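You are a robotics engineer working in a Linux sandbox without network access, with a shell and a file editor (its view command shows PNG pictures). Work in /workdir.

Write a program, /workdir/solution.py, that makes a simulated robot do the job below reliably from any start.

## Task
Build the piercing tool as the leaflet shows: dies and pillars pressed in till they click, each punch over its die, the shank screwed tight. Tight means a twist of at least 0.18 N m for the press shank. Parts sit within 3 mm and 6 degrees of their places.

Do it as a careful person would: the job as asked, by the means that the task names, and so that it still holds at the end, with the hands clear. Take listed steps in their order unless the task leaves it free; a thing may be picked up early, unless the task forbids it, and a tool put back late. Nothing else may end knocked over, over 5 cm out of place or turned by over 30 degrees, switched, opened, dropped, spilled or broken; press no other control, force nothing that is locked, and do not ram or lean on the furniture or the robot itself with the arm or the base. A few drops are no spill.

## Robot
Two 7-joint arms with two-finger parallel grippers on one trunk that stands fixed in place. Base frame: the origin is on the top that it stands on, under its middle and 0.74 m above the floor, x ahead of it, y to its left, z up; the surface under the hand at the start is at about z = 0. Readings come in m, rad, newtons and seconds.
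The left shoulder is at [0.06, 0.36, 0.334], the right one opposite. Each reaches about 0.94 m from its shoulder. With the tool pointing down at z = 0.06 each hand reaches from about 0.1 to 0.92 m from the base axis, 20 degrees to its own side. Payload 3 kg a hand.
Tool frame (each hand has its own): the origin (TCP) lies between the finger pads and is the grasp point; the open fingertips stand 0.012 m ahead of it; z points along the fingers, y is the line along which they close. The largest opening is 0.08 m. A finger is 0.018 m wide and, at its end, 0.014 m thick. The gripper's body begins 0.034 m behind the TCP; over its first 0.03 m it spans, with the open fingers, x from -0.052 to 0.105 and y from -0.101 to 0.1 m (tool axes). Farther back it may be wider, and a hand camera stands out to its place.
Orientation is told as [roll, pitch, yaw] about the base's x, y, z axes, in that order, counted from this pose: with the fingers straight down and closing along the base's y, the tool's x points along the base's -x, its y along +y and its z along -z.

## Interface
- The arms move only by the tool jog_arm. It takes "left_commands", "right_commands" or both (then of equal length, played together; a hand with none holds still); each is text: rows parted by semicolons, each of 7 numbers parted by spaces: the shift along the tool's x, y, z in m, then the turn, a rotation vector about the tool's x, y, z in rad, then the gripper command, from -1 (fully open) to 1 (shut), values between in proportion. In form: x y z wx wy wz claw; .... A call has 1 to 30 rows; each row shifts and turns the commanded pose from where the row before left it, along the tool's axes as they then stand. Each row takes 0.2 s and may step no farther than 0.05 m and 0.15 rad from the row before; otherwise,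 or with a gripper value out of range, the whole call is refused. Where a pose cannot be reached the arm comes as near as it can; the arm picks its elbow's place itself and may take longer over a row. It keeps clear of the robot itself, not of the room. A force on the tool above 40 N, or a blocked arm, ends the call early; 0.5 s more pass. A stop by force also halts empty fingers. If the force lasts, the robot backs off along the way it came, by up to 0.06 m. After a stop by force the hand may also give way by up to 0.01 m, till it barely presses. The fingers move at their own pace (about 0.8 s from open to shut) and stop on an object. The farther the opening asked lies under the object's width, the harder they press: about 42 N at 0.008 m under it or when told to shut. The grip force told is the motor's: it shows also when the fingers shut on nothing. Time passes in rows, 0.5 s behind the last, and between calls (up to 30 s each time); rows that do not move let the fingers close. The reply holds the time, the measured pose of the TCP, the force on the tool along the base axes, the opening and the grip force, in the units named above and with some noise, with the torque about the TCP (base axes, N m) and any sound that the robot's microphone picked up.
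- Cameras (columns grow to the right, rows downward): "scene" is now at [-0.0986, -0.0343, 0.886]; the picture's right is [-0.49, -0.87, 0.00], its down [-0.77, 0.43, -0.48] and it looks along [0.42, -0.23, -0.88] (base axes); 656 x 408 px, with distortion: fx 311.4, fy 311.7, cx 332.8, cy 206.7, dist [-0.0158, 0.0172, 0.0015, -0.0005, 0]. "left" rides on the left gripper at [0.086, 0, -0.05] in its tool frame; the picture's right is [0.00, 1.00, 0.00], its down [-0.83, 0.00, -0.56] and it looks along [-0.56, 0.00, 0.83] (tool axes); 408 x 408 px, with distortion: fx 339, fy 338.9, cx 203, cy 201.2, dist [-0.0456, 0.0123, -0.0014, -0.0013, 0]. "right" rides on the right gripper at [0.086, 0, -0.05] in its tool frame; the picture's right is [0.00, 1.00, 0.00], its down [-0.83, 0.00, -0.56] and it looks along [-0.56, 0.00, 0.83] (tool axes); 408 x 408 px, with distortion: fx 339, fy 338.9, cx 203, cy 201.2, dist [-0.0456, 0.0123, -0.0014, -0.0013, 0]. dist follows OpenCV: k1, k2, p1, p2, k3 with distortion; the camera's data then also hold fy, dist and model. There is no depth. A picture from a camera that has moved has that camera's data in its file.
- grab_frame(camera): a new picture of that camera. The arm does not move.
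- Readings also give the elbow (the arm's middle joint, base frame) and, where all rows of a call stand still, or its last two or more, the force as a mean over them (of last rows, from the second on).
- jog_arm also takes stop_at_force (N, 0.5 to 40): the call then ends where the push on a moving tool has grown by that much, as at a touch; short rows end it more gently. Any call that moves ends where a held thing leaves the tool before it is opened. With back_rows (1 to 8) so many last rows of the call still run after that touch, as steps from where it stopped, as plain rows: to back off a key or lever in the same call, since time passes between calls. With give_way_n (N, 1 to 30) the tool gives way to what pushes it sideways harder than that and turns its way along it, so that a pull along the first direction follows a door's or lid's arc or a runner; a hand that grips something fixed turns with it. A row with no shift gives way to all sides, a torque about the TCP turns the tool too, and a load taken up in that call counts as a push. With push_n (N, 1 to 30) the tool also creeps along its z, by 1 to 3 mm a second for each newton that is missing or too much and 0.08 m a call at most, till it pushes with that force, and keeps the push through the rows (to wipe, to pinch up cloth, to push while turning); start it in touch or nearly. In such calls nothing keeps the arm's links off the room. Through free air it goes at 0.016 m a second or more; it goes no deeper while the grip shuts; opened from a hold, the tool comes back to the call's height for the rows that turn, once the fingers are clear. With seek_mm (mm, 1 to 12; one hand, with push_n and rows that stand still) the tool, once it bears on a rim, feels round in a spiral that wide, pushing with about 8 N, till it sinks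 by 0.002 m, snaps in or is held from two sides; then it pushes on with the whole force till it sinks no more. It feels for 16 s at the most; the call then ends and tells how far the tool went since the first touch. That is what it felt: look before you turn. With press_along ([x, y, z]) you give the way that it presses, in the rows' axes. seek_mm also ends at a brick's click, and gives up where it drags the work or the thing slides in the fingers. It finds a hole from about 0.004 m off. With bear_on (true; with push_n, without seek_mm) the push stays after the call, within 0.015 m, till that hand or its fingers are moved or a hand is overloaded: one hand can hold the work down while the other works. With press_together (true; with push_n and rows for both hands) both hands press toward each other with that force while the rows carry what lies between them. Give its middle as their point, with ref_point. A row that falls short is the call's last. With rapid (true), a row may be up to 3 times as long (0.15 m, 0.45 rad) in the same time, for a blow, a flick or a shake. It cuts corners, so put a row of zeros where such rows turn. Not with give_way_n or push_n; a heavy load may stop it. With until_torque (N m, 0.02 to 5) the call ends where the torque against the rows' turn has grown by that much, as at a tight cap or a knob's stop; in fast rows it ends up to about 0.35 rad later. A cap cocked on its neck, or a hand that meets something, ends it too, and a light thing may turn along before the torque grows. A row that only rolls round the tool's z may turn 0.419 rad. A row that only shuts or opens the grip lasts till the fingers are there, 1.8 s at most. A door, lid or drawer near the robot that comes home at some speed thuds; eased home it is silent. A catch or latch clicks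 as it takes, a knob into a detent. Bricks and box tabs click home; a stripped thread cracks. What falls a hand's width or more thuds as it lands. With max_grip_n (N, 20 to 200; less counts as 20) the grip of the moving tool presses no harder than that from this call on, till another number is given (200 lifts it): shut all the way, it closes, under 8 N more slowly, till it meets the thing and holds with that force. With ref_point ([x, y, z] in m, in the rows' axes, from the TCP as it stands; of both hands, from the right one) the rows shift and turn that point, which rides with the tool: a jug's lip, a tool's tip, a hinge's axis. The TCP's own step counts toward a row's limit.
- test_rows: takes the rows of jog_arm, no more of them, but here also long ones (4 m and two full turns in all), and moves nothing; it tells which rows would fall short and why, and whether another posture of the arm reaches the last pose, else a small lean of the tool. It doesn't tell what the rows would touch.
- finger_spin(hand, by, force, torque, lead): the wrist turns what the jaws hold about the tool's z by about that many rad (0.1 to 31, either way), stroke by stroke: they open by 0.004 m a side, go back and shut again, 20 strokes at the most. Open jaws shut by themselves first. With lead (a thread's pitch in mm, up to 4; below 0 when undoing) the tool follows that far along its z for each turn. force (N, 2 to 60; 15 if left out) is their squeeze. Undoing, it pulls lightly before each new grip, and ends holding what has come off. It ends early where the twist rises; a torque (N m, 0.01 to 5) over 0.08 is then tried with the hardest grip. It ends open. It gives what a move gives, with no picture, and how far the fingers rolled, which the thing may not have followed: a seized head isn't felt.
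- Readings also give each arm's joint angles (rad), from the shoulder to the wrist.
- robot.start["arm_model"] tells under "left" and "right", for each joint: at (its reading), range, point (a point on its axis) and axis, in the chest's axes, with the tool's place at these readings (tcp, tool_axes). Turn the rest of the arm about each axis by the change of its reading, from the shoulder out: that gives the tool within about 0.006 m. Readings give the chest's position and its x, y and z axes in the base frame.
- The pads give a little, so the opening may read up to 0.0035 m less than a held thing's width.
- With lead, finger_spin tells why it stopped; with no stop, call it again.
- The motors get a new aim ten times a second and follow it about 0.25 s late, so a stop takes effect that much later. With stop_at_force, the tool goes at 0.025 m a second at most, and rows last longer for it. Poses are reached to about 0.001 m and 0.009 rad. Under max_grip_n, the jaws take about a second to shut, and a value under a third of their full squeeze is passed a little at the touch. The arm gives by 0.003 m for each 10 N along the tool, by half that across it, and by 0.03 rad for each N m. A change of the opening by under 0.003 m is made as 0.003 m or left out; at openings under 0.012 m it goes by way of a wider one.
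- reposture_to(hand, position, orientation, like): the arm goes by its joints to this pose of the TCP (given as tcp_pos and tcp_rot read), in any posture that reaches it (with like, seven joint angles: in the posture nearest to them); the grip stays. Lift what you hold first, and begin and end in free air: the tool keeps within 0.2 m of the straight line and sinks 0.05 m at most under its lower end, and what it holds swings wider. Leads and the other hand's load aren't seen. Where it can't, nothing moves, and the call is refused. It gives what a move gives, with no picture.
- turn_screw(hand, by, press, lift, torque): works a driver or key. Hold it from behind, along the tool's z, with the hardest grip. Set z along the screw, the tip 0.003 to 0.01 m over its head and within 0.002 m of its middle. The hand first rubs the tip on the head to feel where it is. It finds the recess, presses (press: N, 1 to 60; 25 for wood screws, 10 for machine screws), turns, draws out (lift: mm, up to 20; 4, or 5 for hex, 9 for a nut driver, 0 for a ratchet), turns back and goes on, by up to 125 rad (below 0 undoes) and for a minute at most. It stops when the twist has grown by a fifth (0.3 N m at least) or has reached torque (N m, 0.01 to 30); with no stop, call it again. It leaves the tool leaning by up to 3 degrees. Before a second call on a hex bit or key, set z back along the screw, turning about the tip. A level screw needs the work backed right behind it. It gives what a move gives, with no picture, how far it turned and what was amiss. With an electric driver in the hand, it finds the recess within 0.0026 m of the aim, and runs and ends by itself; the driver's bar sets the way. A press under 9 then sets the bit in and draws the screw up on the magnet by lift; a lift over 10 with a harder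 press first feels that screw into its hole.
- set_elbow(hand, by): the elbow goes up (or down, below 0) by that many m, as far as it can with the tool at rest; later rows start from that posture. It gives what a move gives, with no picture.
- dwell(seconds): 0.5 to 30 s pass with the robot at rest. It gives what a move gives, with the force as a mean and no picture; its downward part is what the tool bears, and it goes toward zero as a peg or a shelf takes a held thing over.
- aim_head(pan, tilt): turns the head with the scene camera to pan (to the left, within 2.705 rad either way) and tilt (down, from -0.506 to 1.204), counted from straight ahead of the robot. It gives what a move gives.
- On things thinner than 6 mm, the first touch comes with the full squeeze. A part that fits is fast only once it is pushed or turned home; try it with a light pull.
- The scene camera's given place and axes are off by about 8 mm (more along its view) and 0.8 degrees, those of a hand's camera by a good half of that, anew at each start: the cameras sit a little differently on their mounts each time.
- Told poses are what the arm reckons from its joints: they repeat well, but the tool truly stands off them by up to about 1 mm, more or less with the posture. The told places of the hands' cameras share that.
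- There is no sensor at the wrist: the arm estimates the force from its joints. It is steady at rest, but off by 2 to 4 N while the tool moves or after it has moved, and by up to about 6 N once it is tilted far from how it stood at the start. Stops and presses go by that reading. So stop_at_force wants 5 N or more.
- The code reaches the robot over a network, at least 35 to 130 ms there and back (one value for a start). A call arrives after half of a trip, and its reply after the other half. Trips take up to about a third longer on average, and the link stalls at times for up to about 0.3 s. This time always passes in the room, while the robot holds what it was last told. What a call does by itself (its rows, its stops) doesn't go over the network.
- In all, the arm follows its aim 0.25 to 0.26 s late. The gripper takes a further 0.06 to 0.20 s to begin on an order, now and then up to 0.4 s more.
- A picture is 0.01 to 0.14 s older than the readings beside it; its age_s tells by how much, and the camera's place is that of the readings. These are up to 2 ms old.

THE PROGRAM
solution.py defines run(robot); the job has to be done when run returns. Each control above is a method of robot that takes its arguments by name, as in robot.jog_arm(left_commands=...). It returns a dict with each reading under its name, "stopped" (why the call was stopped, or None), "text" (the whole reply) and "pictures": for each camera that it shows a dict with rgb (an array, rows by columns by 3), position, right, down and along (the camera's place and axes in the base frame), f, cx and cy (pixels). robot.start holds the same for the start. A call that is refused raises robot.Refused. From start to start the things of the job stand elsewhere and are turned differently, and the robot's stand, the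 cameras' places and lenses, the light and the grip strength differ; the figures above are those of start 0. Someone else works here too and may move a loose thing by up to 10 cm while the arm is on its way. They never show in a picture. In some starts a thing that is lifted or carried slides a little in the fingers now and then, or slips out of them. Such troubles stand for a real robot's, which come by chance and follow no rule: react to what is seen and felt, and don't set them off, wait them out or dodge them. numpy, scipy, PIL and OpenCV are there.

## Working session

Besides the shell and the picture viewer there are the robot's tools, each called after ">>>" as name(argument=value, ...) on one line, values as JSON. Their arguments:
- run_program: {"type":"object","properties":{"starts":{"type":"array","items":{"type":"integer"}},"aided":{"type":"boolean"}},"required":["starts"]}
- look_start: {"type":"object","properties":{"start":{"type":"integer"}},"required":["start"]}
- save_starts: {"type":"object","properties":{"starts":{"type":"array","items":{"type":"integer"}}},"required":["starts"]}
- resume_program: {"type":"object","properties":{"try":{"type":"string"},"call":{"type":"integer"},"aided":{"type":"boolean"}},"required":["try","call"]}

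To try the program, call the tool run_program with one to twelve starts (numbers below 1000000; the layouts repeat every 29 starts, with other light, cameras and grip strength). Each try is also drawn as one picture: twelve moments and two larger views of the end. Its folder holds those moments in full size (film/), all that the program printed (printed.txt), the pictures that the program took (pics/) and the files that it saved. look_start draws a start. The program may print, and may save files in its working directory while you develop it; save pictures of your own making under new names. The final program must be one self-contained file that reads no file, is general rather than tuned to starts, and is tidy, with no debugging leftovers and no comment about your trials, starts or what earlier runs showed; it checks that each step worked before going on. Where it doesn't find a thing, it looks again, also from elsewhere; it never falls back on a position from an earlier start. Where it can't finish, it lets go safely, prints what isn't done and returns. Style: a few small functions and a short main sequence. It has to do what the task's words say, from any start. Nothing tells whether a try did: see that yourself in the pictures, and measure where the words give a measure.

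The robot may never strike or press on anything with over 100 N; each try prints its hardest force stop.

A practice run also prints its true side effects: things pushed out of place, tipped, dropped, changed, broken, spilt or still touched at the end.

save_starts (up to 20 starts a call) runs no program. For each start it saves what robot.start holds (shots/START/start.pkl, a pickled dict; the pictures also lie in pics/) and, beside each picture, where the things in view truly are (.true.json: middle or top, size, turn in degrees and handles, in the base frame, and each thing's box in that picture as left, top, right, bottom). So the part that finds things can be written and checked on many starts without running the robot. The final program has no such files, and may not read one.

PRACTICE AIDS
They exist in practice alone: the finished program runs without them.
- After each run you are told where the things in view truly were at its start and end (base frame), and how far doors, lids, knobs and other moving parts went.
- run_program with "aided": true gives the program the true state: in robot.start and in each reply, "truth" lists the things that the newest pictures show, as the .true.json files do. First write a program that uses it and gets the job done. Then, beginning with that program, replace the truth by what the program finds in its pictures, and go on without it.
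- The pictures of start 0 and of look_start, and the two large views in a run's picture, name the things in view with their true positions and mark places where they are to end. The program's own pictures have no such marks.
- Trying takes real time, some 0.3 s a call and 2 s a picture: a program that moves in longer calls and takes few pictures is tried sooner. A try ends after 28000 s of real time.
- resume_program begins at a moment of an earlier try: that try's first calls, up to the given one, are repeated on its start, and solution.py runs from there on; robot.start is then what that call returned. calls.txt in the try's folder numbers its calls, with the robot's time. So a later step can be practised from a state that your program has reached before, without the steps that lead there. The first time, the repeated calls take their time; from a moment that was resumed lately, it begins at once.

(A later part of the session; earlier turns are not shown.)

```bash
cd /workdir; cat src/40_rig.py src/60_looking.py
```

```text
# ---------------------------------------------------------------- moving the robot

TRAVEL_FLOOR = 0.10  # nothing but the leaflet and the growing tool stands higher


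class Rig:
    """The robot, the fixed frame round it, and the loose things on the top, of which some are built in."""

    def __init__(self, robot):
        self.robot, self.reply = robot, robot.start
        self.arms = [Arm(name, robot.start) for name in ("left", "right")]
        self.frame = [Thing("mast foot", np.eye(4)), Thing("mast", pose_of((-0.007, 0, 0.11), rot_y(-0.2)))]
        self.frame += [Thing(kind, pose_of(arm.shoulder * [1, 1, 0])) for arm in self.arms for kind in ("arm base", "flange")]
        self.things, self.built, self.floor = [], [], 0.27
        self.fast = False  # whether the step's part has clicked, or got tight
        self.strayed = False  # whether the growing tool has to be found again
        self.tried, self.doubted = [], []  # the reaches made in this step, and things that were not as thought
        self.lost = np.array([0.4, 0, 0])  # where the step's part was last known to be
        self.dice = np.random.default_rng(0)

    @property
    def host(self):
        """The shoe or, once it is on, the punch plate: what takes the next part."""
        return [thing for thing in self.built if thing.kind in ("shoe", "punch plate")][-1]

    def other(self, arm):
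        return self.arms[arm is self.arms[0]]

    def around(self, *left_out):
        return [thing for thing in self.frame + self.things if thing not in left_out]

    def loose(self, *kinds):
        return [thing for thing in self.things if thing.kind in kinds and thing not in self.built]

    def without(self, *left_out):
        """A likeness of the rig, to plan with, in which these things are gone."""
        bare = copy(self)
        bare.things = [thing for thing in self.things if thing not in left_out]
        return bare

    def call(self, control, **arguments):
        """Calls a control, takes in the readings, checks the hold, and tells why the call was stopped."""
        try:
            self.reply = getattr(self.robot, control)(**arguments)
        except self.robot.Refused as refusal:
            raise Refusal(f"{control} was refused: {refusal}") from None
        for arm in self.arms:
            arm.read(self.reply)
        self.fast |= "snap" in str(self.reply.get("heard"))
        for arm in (arm for arm in self.arms if arm.load and arm.opening < 0.004):
            kind, arm.load, arm.aim, self.lost = arm.load.kind, None, arm.pose, arm.pose[:3, 3]
            raise Trouble(f"the {kind} slipped out")
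        return self.reply["stopped"]

    def jog(self, arm, rows, **options):
        text = ";".join(" ".join(f"{value:.5f}" for value in (*row, arm.claw)) for row in rows)
        return self.call("jog_arm", **{f"{arm.name}_commands": text}, **options)

    def grip(self, arm, opening):
        if (claw := max(1 - opening / 0.04, -1)) != arm.claw:
            arm.claw = claw
            self.jog(arm, [np.zeros(6)])

    def slide(self, arm, pose, step=0.02, **options):
        """Moves the tool straight to a pose; tells whether it got there."""
        change = inv(arm.aim) @ pose
        shift, turn = change[:3, 3], Rotation.from_matrix(change[:3, :3]).as_rotvec()
        count = int(max(norm(shift) / step, norm(turn) / 0.08)) + 1
        rows = [(*Rotation.from_rotvec(-turn * i / count).apply(shift / count), *turn / count) for i in range(count)]
        stopped = any(self.jog(arm, rows[first:first + 30], **options) for first in range(0, count, 30))
        if stopped:
            pose = arm.aim @ nudge(np.r_[shift, turn] * (inv(arm.aim) @ arm.pose)[:3, 3].dot(shift) / shift.dot(shift))
        miss = arm.pose[:3, 3] - pose[:3, 3]
        arm.aim = arm.pose if norm(miss) > 0.004 else pose_of(0.2 * miss * (not options)) @ pose
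        return not stopped and norm(miss) < 0.004

    def lift(self, arm, height):
        if height > arm.aim[2, 3] + MM:
            self.slide(arm, raised(arm.aim, height - arm.aim[2, 3]), 0.012)

    def swing(self, arm, joints, splits=3):
        """Goes to a nearby posture by the joints or, where the robot finds that too tight, in straight bits."""
        place, axes = arm.links(joints)[-1]
        try:
            reached = not self.call("reposture_to", hand=arm.name, position=place.tolist(), like=joints.tolist(),
                                    orientation=Rotation.from_matrix(axes @ DOWN).as_euler("xyz").tolist())
            arm.aim = pose_of(place, axes) if reached else arm.pose
        except Refusal:
            if splits and abs(joints - arm.joints).max() > 0.25:
                self.swing(arm, (arm.joints + joints) / 2, splits - 1)
                return self.swing(arm, joints, splits - 1)
            reached = self.slide(arm, pose_of(place, axes), 0.005, stop_at_force=15)
        if not reached:
            raise Trouble(f"the {arm.name} arm did not get through")

    def travel(self, arm, goal):
        """Goes to a posture by a way above all loose things, with the other arm parked."""
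        def room(joints):
            tip, balls = placed(arm.tip_balls(), *arm.links(joints)[-1]), arm.balls(joints)
            hand, whole = np.concatenate([tip, balls[6]], -2), np.concatenate([tip, *balls[2:]], -2)
            loose = np.minimum(gap_to_things(hand, self.things), lowest(whole) - self.floor) * 1.6
            return np.min([arm.room(joints, self.frame, other), gap_to_things(tip, self.frame), loose], axis=0)

        other = np.vstack(self.other(arm).balls(self.other(arm).joints))
        path = find_path(arm.joints, goal, room, arm.limits)
        if path is None:
            raise Trouble(f"there is no way for the {arm.name} arm")
        for a, b in zip(path, path[1:]):
            for joints in np.linspace(a, b, int((abs(b - a) / [1, 1, 1, 1, 1.5, 1.5, 3]).max()) + 2)[1:]:
                self.swing(arm, joints)

    def park(self, arm, away_from):
        goal = arm.parked(away_from)
        if abs(goal - arm.joints).max() > 0.3:
            self.travel(arm, goal)

    def go(self, arm, posture):
        """Takes the other arm out of the way, then travels."""
        other, goal = self.other(arm), arm.links(posture)[-1][0]
        gaps = gap_between(np.concatenate(arm.balls(np.linspace(arm.joints, posture, 12))[2:], -2),
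                           np.vstack(other.balls(other.joints)))
        if gaps.min() < 0.2 and abs(other.parked(goal) - other.joints).max() > 0.3:
            if gaps[0] < 0.09:
                self.park(arm, other.shoulder)
            self.park(other, goal)
        self.travel(arm, posture)

    def approach(self, reach, opening):
        """Opens the fingers so far and goes to the posture over a reach."""
        self.tried.append(reach)
        self.grip(reach.arm, opening)
        self.go(reach.arm, reach.posture)

    def nearest(self, place):
        return min(self.arms, key=lambda arm: norm(arm.pose[:3, 3] - place))

    def stance(self, arm, poses, start=None):
        """The cost and the posture, at the first of the tool poses, of best passing from a start through them all."""
        joints = np.array([arm.postures(pose) for pose in poses])
        with np.errstate(invalid="ignore"):
            slack = arm.slack(joints).min(0)
            usable = (slack > 0.03) & (abs(np.diff(joints, axis=0)).max((0, 2), initial=0) < 1.2)
        if not usable.any():
            return np.inf, None
        joints, slack, other = joints[:, usable], slack[usable], self.other(arm)
        room = arm.room(joints, self.frame, np.vstack(other.balls(other.parked(poses[0][:3, 3])))).min(0)
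        cost = 2 * lack(slack, 0.03, 0.4) + 5 * lack(room, 0.008, 0.07) + 0.1 * (joints[0][:, [2, 4]] ** 2).sum(1)
        cost += 0.08 * norm(joints[0] - arm.joints, axis=1) if start is None else 0.2 * norm((joints[0] - start)[:, :6], axis=1) ** 2
        return cost.min(), joints[0, cost.argmin()]

    def look(self, arm):
        self.call("dwell", seconds=0.5)
        return View(self.robot.grab_frame(camera=arm.name)["pictures"][arm.name], arm)


def lack(value, least, ample):
    """0 for an ample value, rising to 1 at the least that will do, and endless below it."""
    return np.where(value < least, np.inf, np.maximum((ample - value) / (ample - least), 0) ** 2)


# ---------------------------------------------------------------- looking about

KIT = {"shoe": 1, "holder": 1, "large die": 1, "small die": 1, "pillar": 2, "collar": 2, "stripper": 1, "spring": 2,
       "punch plate": 1, "large punch": 1, "small punch": 1, "shank": 1}
LOOKOUTS = [(0.33, 0.5), (0.62, 0.45), (0.55, 0.15), (0.33, 0.22), (0.12, 0.14), (0.3, -0.05)]  # the left arm's


def look_at(rig, arm, place, distance, tilt=0, turns=TURNS[::2]):
    """A list with one view of a place, at a tilt from straight down; empty if the arm can't get there."""
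    back = nudge([0, 0, 0, -tilt, 0, 0]) @ pose_of(-UP * distance) @ inv(arm.camera)
    tools, best = np.array([pose_of(place, rot_z(turn) @ DOWN) @ back for turn in turns]), Reach()
    for tool, extra in zip(tools, repeats(rig, arm, tools)):
        cost, posture = rig.stance(arm, [tool])
        best = min(best, Reach(cost + extra, arm, tool, posture))
    with suppress(Trouble):
        if best.arm:
            rig.tried.append(best)
            rig.go(arm, best.posture)
            return [rig.look(arm)]
    return []


def look_closely(rig, place, *how):
    """The same with the nearer arm, or else with the other."""
    arm = rig.nearest(place)
    return look_at(rig, arm, place, *how) or look_at(rig, rig.other(arm), place, *how)


def look_everywhere(rig, offset=(0, 0)):
    return [view for arm in rig.arms for x, y in LOOKOUTS + np.array(offset)
            for view in look_at(rig, arm, (x, y * np.sign(arm.shoulder[1]), 0), 0.48)]


def missing(rig):
    known = [thing.kind for thing in rig.things] + [arm.load.kind for arm in rig.arms if arm.load]
    return [kind for kind, count in KIT.items() if known.count(kind) < count]


def take_stock(rig, views, fallen=False):
    """Adds those of the missing things that the views show, but for what has twice proved wrong."""
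    def add(thing):
        if thing.kind in missing(rig) and sum(alike(thing, each) for each in rig.doubted) < 2:
            rig.things.append(thing)

    for thing in find(views, {"holder"} & set(missing(rig)), rig.around()):
        add(thing)
    for holder, (x, _) in product([thing for thing in rig.things if thing.kind == "holder"], SHAPES["holder"].holes):
        pillar = Thing("pillar", holder.pose @ pose_of((x * MM, 0, 0.005)))
        aside = [view for view in views if norm((view.eye - pillar.place)[:2]) > 0.08]
        if not any(alike(pillar, thing) for thing in rig.things) and support(aside, [pillar], rig.around()) > SEEN:
            add(pillar)
    for thing in find(views, missing(rig), rig.around(), fallen):
        add(thing)


def doubt(rig, thing):
    """Forgets a thing that is not as thought; if it stands in the holder, that and the other pillar too."""
    base = next((each for each in rig.things if each.kind == "holder" and each.distance(thing.place) < 0), thing)
    rig.things = [each for each in rig.things if each is not base and base.distance(each.place) >= 0]
    rig.doubted.append(thing)
    rig.lost = thing.place


def survey(rig):
    """Raises both hands, then finds the leaflet, the cameras' errors and the kit."""
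    for arm in rig.arms:
        rig.lift(arm, 0.4)
    for arm in sorted(rig.arms, key=lambda arm: -abs(arm.pose[1, 3])):
        rig.park(arm, np.array([0.4, 0, 0]))
    views = look_everywhere(rig)
    leaflet, far_side = find_leaflet(views)
    rig.frame += [leaflet, far_side]
    calibrate(views, find(views, ["shoe", "punch plate", "holder"], rig.frame), rig.frame)
    align(views, [Body([leaflet], [0.015, 0.015, 0, 0, 0, 0.04])], reaches=(16, 10, 6, 3))
    take_stock(rig, views)
    if missing(rig):
        take_stock(rig, views + look_everywhere(rig, (0.06, 0.07)))
    rig.floor, rig.built = TRAVEL_FLOOR, [thing for thing in rig.things if thing.kind == "shoe"]


def look_round(rig, near):
    """Ever more views, never twice from the same side: first over a place, then round it, then everywhere."""
    turn = rig.dice.uniform(0, 2 * np.pi)
    for offset in [0.02 * rot_z(turn)[:, 0], *0.12 * rot_z(turn + TURNS[::8])[..., 0]]:
        yield look_closely(rig, near * [1, 1, 0] + offset, 0.42)
    yield look_everywhere(rig, 0.04 * rot_z(turn)[:2, 0])


def search(rig, kind):
    """Looks till a lost part, and what it has upset, is found. At last all is told anew, in case of a mix-up."""
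    def add_finds():
        known = list(rig.things)
        take_stock(rig, views, fallen=True)
        for part in [thing for thing in rig.things if thing.lying and thing not in known]:
            inspect(rig, part)

    views = []
    for more in look_round(rig, rig.lost):
        if not views:
            review(rig, more)
        views += more
        add_finds()
        if not missing(rig):
            return
    if kind in missing(rig):
        rig.things, rig.doubted = list(rig.built), []
        add_finds()
    if kind in missing(rig):
        raise Trouble(f"the {kind} is nowhere to be seen")


def inspect(rig, part):
    """Makes sure, from close by, that a fallen part is there, and how it lies."""
    views, others = look_closely(rig, part.middle, 0.24), rig.around(part)
    for sides in TURNS[[3, 4, 15, 16]], TURNS[[8, 9, 20, 21]]:
        views += look_closely(rig, part.middle, 0.26, 0.6, np.arctan2(*part.pose[1::-1, 2]) + sides)
    near = [each for each in find(views, [part.kind], others, fallen=True) if norm(each.middle - part.middle) < 0.06]
    twins = [twin for each in near[:1] + [part] for twin in tumbled(each)]
    for twin in twins if views else []:
        seek(views[0], Body([twin], [0.005, 0.005, 0, 0, 0, 0.2]), others)
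        align(views, [Body([twin])], others, (5, 3))
    best = max(twins, key=lambda twin: likeness(views, twin, others))
    if likeness(views, best, others) < SEEN + 0.07:
        return doubt(rig, part)
    part.pose = best.pose
    if clearance(rig, part, part.pose) < 0.002:
        align(views, [Body([best], [0.003, 0.003, 0.008, 0.2, 0.2, 0.05])], others, (12, 8, 4, 2))
        if likeness(views, best, others) > likeness(views, part, others) + 0.08:
            part.pose = best.pose
    if part.kind == "pillar" and part.lying:
        part.pose = min(part.pose, part.reversed, key=lambda pose: sum(unrest(view, pose) for view in views))


def review(rig, views):
    """Forgets the parts round the place of a mishap that the views no longer show where they stood."""
    for part in rig.loose(*set(GRIPS) - {"pillar"}):
        if norm((part.place - rig.lost)[:2]) < 0.15:
            seen = [spot(view, Body([copy(part)], [0.003, 0.003, 0, 0, 0, 0.03]), rig.around(part))
                    for view in views if in_view(view, [part], rig.around())]
            if max(seen, default=1) < SEEN:
                rig.things.remove(part)


def follow_tool(rig):
    """Finds the growing tool again after it has been moved."""
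    host, others = rig.host, rig.around(*rig.built)
    for view in (view for views in look_round(rig, host.place) for view in views):
        fits = []
        for guess in [host, *guesses(view, host.kind, pose_of(UP * host.place[2]))]:
            if norm(guess.place - host.place) < 0.15 and guess.pose[:3, 0] @ host.pose[:3, 0] > 0:
                twins = [Thing(each.kind, guess.pose @ inv(host.pose) @ each.pose) for each in rig.built]
                fits.append((spot(view, Body(twins), others + twins), twins))
        seen, twins = max(fits, key=lambda fit: fit[0])
        if seen > 0.45:
            for each, twin in zip(rig.built, twins):
                each.pose = twin.pose
            rig.strayed = False
            return
    raise Trouble(f"the {host.kind} is nowhere to be seen")


def tune_camera(rig, arm):
    """Finds a camera's place on its hand closely, by turning the hand over a plate."""
    def spin(plate):
        cost, postures, other = -0.3 * (plate.kind == "shoe"), [], rig.other(arm)
        for height, rolls in ((0.24, (1.3, -0.8, -2.9)), (0.15, (-2.9, -0.8, 1.3))):
            stances = [rig.stance(arm, [pose_of(plate.place * [1, 1, 0] + UP * height, rot_z(turn) @ DOWN)])
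                       for turn in TURNS[::6]]
            extra, posture = min(stances, key=lambda stance: stance[0])
            if extra == np.inf:
                return np.inf, plate, []
            cost, postures = cost + extra, postures + [np.r_[posture[:6], roll] for roll in rolls]
        room = arm.room(np.array(postures), rig.frame, np.vstack(other.balls(other.parked(plate.place))))
        return cost + lack(room.min(), 0.02, 0.06), plate, postures

    cost, plate, postures = min((spin(thing) for thing in rig.things if thing not in rig.built[1:]
                                 and not thing.shape.round), key=lambda choice: choice[0])
    views = []
    for posture in postures if cost < np.inf else []:
        with suppress(Trouble):
            rig.go(arm, posture)
            views.append(rig.look(arm))
    if len(views) > 2:
        calibrate(views, [plate], rig.around())
        arm.tuned = True
```

```bash
cd /workdir; cat src/70_handling.py src/80_job.py
```

```text
# ---------------------------------------------------------------- handling parts

STIFFNESS = 3300  # the arm's, in N/m along the tool; twice that across it
TIGHT = 0.26  # N m, safely over the 0.18 asked for


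def recheck(rig, arm, thing, play=0.005):
    """Brings a loose thing's place up to date, or forgets it if it has gone."""
    body = Body([thing], [play, play, 0, 0, 0, 8 * play * thing.headed])
    if spot(rig.look(arm), body, rig.around()) < SEEN:
        body.move(np.zeros(6))
        doubt(rig, thing)
        raise Trouble(f"the {thing.kind} is not where it was")


def take(rig, carry):
    """Grips a part and lifts it."""
    arm, part, width = carry.take.arm, carry.part, span(carry.part, carry.grip)
    grip, part.pose = carry.grip, carry.take.tool @ inv(carry.grip)
    rig.approach(carry.take, width + 0.014)
    hover = arm.aim[2, 3]
    recheck(rig, arm, part)
    rig.slide(arm, raised(part.pose @ grip, part.top + 0.026 - carry.take.tool[2, 3]), 0.012)
    recheck(rig, arm, part, 0.002)
    if rig.slide(arm, part.pose @ grip, 0.005, stop_at_force=10) or norm((arm.pose - part.pose @ grip)[:3, 3]) < 0.003:
        rig.grip(arm, 0)
    if abs(arm.opening - width) > 0.004:
        rig.grip(arm, width + 0.014)
        rig.lift(arm, hover)
        doubt(rig, part)
        raise Trouble(f"the fingers missed the {part.kind}")
    rig.things.remove(part)
    arm.load = Thing(part.kind, inv(arm.pose) @ part.pose)
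    arm.load.pose[1, 3] -= arm.load.middle[1]
    rig.slide(arm, raised(arm.aim, 0.024), 0.005)
    rig.lift(arm, hover)


def see_load(arm, view):
    """The held part as the view shows it: as it was gripped, unless it has plainly slid down, or any other way."""
    fits, level = [], view.tool @ pose_of(axes=rot_y(-np.arcsin(view.tool[2, 0])))
    for across, down, turn, handicap in ((0.0004, 0.0004, 0.006, 0), (0.0006, 0.008, 0.015, 0.05),
                                         (0.003, 0.003, 0.08, 0.1), (0.005, 0.008, 0.2, 0.12)):
        part = Thing(arm.load.kind, view.tool @ arm.load.pose)
        seen = spot(view, Body([part], [across, 0.0003, down, 0.004, turn, 0.02 * part.headed], level))
        fits.append((seen - handicap, handicap, part))
    seen, handicap, part = max(fits, key=lambda fit: fit[0])
    if seen + handicap < SEEN:
        raise Trouble(f"the {part.kind} can't be made out in the fingers")
    if handicap:
        arm.load.pose = inv(view.tool) @ part.pose
    return part


def see_host(rig, view, part):
    """The pose of the shoe or the plate that takes a part, as this view tells it if it shows enough of it."""
    things, others = rig.built if rig.host.kind == "shoe" else [rig.host], rig.around() + [part]
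    body = Body(things, [0.004, 0.004, 0.0005, 0, 0, 0.024])
    if in_view(view, things, others) and spot(view, body, others) < SEEN:
        body.move(np.zeros(6))
        rig.strayed = True
        raise Trouble(f"the {rig.host.kind} is not where it was")
    pose = rig.host.pose
    body.move(body.shift * [1, 1, 0, 0, 0, 1])
    return pose


def height_off(rig, kind, seat):
    """How far over its seat (in the host's frame) a part shows from the side; endless if it does not show there."""
    part = Thing(kind, rig.host.pose @ seat)
    across = np.arctan2(*rig.host.pose[1::-1, 0]) + TURNS[[-2, 0, 2, 10, 12, 14]]
    ways = (0.22, 0.7), (0.28, 0.7), (0.28, 0.95), (0.22, 0.7)
    for view in (view for way in ways for view in look_closely(rig, part.middle, *way, across)):
        home, fits = see_host(rig, view, part) @ seat, []
        for height in (0, 0.016, 0.032, 0.048):
            body = Body([Thing(kind, raised(home, height))], [0.0005, 0.0005, 0.005, 0, 0, 0])
            fits.append((spot(view, body, rig.around()) - 2 * height, height + body.shift[2]))
        if fits := [(seen, off) for seen, off in fits if seen > SEEN and off > -0.003]:
            return max(fits)[1]
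    return np.inf


def line_up(rig, arm, goal, height):
    """Brings the held part by eye to a height over a goal (in the host's frame); returns the tool's pose for the goal."""
    for _ in range(4):
        view = rig.look(arm)
        part = see_load(arm, view)
        tool = see_host(rig, view, part) @ goal @ inv(part.pose) @ view.tool
        if abs(raised(tool, height) - view.tool).max() < 0.01 and norm((tool - view.tool)[:2, 3]) < 0.002:
            break
        rig.slide(arm, raised(tool, height), 0.005, stop_at_force=10)
    return tool


def lower(rig, arm, tool):
    """Lowers the tool to a pose; tells how far over it the tool stays.

    A part that catches is twisted to and fro under a light push, which lets it slip down a chamfer.
    """
    last, tare = np.inf, arm.force
    while (left := arm.pose[2, 3] - tool[2, 3]) < last - 0.0003 and left > 0.0015:
        last = left
        if norm((arm.pose - tool)[:2, 3]) > 0.005:
            raise Trouble(f"the {arm.name} arm can't keep the {arm.load.kind} in line")
        if not rig.slide(arm, tool, 0.001, stop_at_force=8):
            place, axes = arm.aim[:3, 3] - UP * 0.002, arm.aim[:3, :3]
            for twist in np.array([1, -1, 0]) * (0.1 if arm.load.shape.round else 0.01):
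                rig.slide(arm, pose_of(place, rot_z(twist) @ axes), stop_at_force=20)
            led = pose_of((arm.force - tare) * [1, 1, 0] / STIFFNESS / 2)
            rig.slide(arm, led @ arm.aim, stop_at_force=20)
            tool = led @ tool
    return left


def insert(rig, arm, goal, depth):
    """Lowers the held part to a goal (in the host's frame), the last depth of the way in its guide."""
    for aside in np.array([(0, 0), (0, 0), (1, 0), (-1, 0), (2, 0), (-2, 0), (0, 1.2), (0, -1.2)]) * MM:
        tool = line_up(rig, arm, goal, depth + 0.018)
        tool = pose_of(tool[:3, :2] @ aside) @ tool
        rig.slide(arm, raised(tool, depth + 0.003), 0.004, stop_at_force=10)
        if lower(rig, arm, tool) < max(depth - 0.006, 0.002) or rig.fast:
            return
        rig.slide(arm, raised(arm.aim, tool[2, 3] + depth + 0.018 - arm.aim[2, 3]), 0.003)
    raise Trouble(f"the {arm.load.kind} won't go in")


def let_go(rig, arm):
    """Opens the fingers a little and raises the hand."""
    width, arm.load, rig.lost = span(arm.load, inv(arm.load.pose)), None, arm.pose[:3, 3]
    rig.grip(arm, width + 0.008)
    rig.slide(arm, raised(arm.aim, 0.02), 0.005)
    rig.lift(arm, max(0.145, arm.aim[2, 3] + 0.02))


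def set_down(rig, reach):
    """Puts the held part on the top, by touch."""
    arm, part = reach.arm, Thing(reach.arm.load.kind, reach.tool @ reach.arm.load.pose)
    rig.approach(reach, 0)
    view = rig.look(arm)
    with suppress(Trouble):
        see_load(arm, view)
    tool = part.pose @ inv(arm.load.pose)
    if rig.slide(arm, raised(tool, 0.016), 0.012, stop_at_force=8):
        rig.slide(arm, raised(tool, -0.003), 0.001, stop_at_force=6)
    let_go(rig, arm)
    rig.things.append(part)


def clear_up(rig):
    """Raises the hands, and puts aside what they still hold."""
    for arm in rig.arms:
        rig.lift(arm, TRAVEL_FLOOR + 0.025 + (GRIPS[arm.load.kind] * MM if arm.load else 0.01))
        if part := arm.load:
            lying = Thing(part.kind, arm.pose @ part.pose).lying and part.kind in TOPPLED
            options = [(cost, pose @ inv(part.pose)) for cost, spot in free_spots(rig, part, lying, arm)[:60]
                       for pose in turned(part.kind, spot)]
            reach = best_reach(rig, arm, options, rig.around(), arm.opening + 0.01, GRIPS[part.kind] * MM)
            if reach.arm is None:
                raise Trouble(f"there is nowhere to put the {part.kind}")
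            set_down(rig, reach)


def touch(rig, arm, tool):
    """Sets the fingertips on what lies at a tool pose; tells whether something does."""
    return not rig.slide(arm, raised(tool, -0.004), 0.001, stop_at_force=6) and arm.pose[2, 3] < tool[2, 3] + 0.012


def drag(rig, part):
    """Draws a part that no hand can grip into the open, under the fingertips."""
    half = max(part.shape.height / 2 * part.lying, part.shape.solids[0][1])
    reach = plan_touch(rig, part, 0, np.linspace(-1, 1, 5) * max(half - 0.012, 0))
    arm, shift, tip = reach.arm, pose_of(plan_drag(rig, part, reach)), inv(part.pose) @ reach.tool
    rig.approach(reach, 0)
    recheck(rig, arm, part)
    rig.slide(arm, raised(part.pose @ tip, 0.01), 0.012)
    if touch(rig, arm, part.pose @ tip):
        start = raised(arm.aim, -0.002)
        rig.slide(arm, start, stop_at_force=20)
        rig.slide(arm, shift @ start, 0.004, stop_at_force=20)
    rig.things.remove(part)
    rig.lost = (part.place + arm.pose[:3, 3]) / 2
    rig.lift(arm, 0.14)
    search(rig, part.kind)


def press(rig, part, most):
    """Presses down on a part with the fingertips, step by step harder, till it clicks; tells whether it was there."""
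    opening = 0.019 if part.kind in ("collar", "spring") else 0
    reach = plan_touch(rig, part, opening)
    rig.approach(reach, opening)
    arm, hover = reach.arm, reach.arm.aim[2, 3]
    rig.slide(arm, raised(reach.tool, 0.016), 0.012, stop_at_force=10)
    tare, there = arm.force, touch(rig, arm, reach.tool)
    for force in np.unique(np.minimum([10, 18, 26, 33, 36, np.inf], most)) if there else []:
        shift = (arm.force - tare - UP * force) / STIFFNESS * [0.8, 0.8, 1]
        if rig.fast or rig.jog(arm, [np.r_[shift @ arm.aim[:3, :3], 0, 0, 0]]):
            break
    arm.aim = arm.pose
    rig.lift(arm, hover)
    return there


def screw_tight(rig, arm):
    """Spins the shank down, and on till the twist has twice risen to the torque that makes it tight."""
    risen = 0
    for _ in range(12):
        why = rig.call("finger_spin", hand=arm.name, by=31, force=30, torque=TIGHT, lead=1.25)
        arm.aim, arm.claw = arm.pose, 0
        risen = risen + 1 if "rose to the torque" in str(why) else 0
        if risen == 2:
            rig.fast = True
            break


def screw_again(rig, shank):
    """Takes hold of the shank where it stands on its stud, and screws it on."""
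    reach = min(plan_take(rig, arm, shank, grips(shank, [0])[0], rig.around()) for arm in rig.arms)
    if reach.arm is None:
        raise Trouble("no hand reaches the shank")
    rig.approach(reach, 0.039)
    if rig.slide(reach.arm, reach.tool, 0.005, stop_at_force=10):
        screw_tight(rig, reach.arm)
    rig.grip(reach.arm, 0.039)
    rig.lift(reach.arm, 0.17)


def withdraw(rig):
    """Puts down what is still held and raises both hands."""
    with suppress(Trouble):
        clear_up(rig)
    for arm in rig.arms:
        with suppress(Trouble):
            rig.park(arm, np.array([0.4, 0, 0]))


# ---------------------------------------------------------------- the job

@dataclass
class Step:
    """A part, its place along the shoe, and its foot's height as it meets its guide, is let go, and is home (mm)."""
    kind: str
    x: float
    mouth: float
    release: float
    seat: float
    fixing: str = ""


STEPS = [Step("large die", -16, 20, 14, 9, "press"), Step("small die", 16, 20, 14, 9, "press"),
         Step("pillar", -52, 20, 7, 4, "press"), Step("pillar", 52, 20, 7, 4, "press"),
         Step("collar", -52, 98, 53, 20), Step("collar", 52, 98, 53, 20),
         Step("stripper", 0, 98, 40, 32),
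         Step("spring", -52, 98, 44, 42), Step("spring", 52, 98, 44, 42),
         Step("punch plate", 0, 98, 71, 70),
         Step("large punch", -16, 86, 37, 34), Step("small punch", 16, 86, 37, 34),
         Step("shank", 0, 106, 100.5, 96, "screw")]


def place_for(rig, step, height):
    """The pose of the step's part with its foot at a height (mm)."""
    host = rig.host.pose
    return host @ pose_of((step.x * MM, 0, height * MM - host[2, 3]))


def plan_step(rig, step, parts, early=False):
    """The next carry for one of these parts, and whether it ends in the step's place or only at a better spot."""
    goals = [(0.04 * extra, place_for(rig, step, step.release + extra)) for extra in range(0, 1 if step.fixing else 21, 5)]
    slants = [0] if step.fixing == "screw" else SLANTS
    best = direct = min(Carry() if early or part.lying else plan_carry(rig, part, goals, grips(part, slants))
                        for part in parts)
    for part in parts if direct.cost > 8 else []:
        best = min(best, plan_relay(rig, part, goals, slants, best.cost - 1))
    return best, best is direct


def plan_clearing(rig, step, part):
    """The carry that takes away the nearest of the loose parts that keep the hands from a part."""
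    near = [each for each in rig.loose(*GRIPS) if each is not part and each.distance(part.middle) < each.top + 0.04]
    if near and plan_step(rig.without(*near), step, [part], early=True)[0].part:
        for each in sorted(near, key=lambda each: each.distance(part.middle)):
            own = next(own for own in STEPS if own.kind == each.kind)
            if (carry := plan_step(rig, own, [each], early=True)[0]).part:
                return carry
    return Carry()


def bring(rig, step, parts, early=False):
    """Lowers one of the parts into the step's place or, if it is early or no hand can, makes a move towards that."""
    carry, final = plan_step(rig, step, parts, early)
    if carry.part is None:
        carry, final = plan_clearing(rig, step, parts[0]), False
    if carry.part is None:
        return drag(rig, parts[0])
    arm, within = carry.take.arm, inv(rig.host.pose) @ carry.goal
    if not arm.tuned:
        tune_camera(rig, arm)
    take(rig, carry)
    if not final:
        return set_down(rig, carry.put)
    rig.approach(carry.put, 0)
    insert(rig, arm, within, step.mouth * MM - carry.goal[2, 3])
    if step.fixing == "screw":
        screw_tight(rig, arm)
    let_go(rig, arm)


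def make_room(rig):
    """Moves into the open, while the shoe is still bare, what no hand could grip beside the growing tool."""
    stack = list(rig.built)
    for step in STEPS:
        for _ in range(4):
            with suppress(Trouble):
                clear_up(rig)
                if step.kind in missing(rig):
                    search(rig, step.kind)
                parts = [part for part in rig.loose(step.kind) if awkwardness(rig, part, rig.frame + stack) == np.inf]
                if not parts:
                    break
                bring(rig, step, parts, early=True)
        stack.append(Thing(step.kind, place_for(rig, step, step.seat)))


def secure(rig, step, attempt):
    """Seeks a part that has left the fingers, in its place or else all round, and tells whether it is home."""
    seat = place_for(rig, step, step.seat)
    if norm((rig.lost - seat[:3, 3])[:2]) < 0.04:
        if step.fixing == "press":
            if rig.fast or press(rig, Thing(step.kind, seat), min(45 + 10 * attempt, 85)):
                return rig.fast
        elif (off := height_off(rig, step.kind, inv(rig.host.pose) @ seat)) < np.inf:
            if off < 0.0025 and (rig.fast or not step.fixing):
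                return True
            part = Thing(step.kind, raised(seat, off))
            screw_again(rig, part) if step.fixing else press(rig, part, 15)
            return False
    search(rig, step.kind)
    return False


def fit(rig, step):
    """Builds in the step's part, taking up the work wherever a mishap has left it."""
    rig.tried, rig.fast = [], False
    for attempt in range(20):
        try:
            clear_up(rig)
            if rig.strayed:
                follow_tool(rig)
            if step.kind not in missing(rig):
                bring(rig, step, rig.loose(step.kind))
            elif secure(rig, step, attempt):
                rig.built.append(Thing(step.kind, place_for(rig, step, step.seat)))
                return rig.things.append(rig.built[-1])
        except Trouble as trouble:
            print(f"{step.kind}: {trouble}")
    raise Trouble(f"the {step.kind} could not be built in")


def run(robot):
    rig, left = Rig(robot), list(STEPS)
    try:
        survey(rig)
        make_room(rig)
        while left:
            fit(rig, left[0])
            left.pop(0)
    except Trouble as trouble:
        print(f"Stopped, since {trouble}. Not done: {', '.join(step.kind for step in left)}")
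    withdraw(rig)
```

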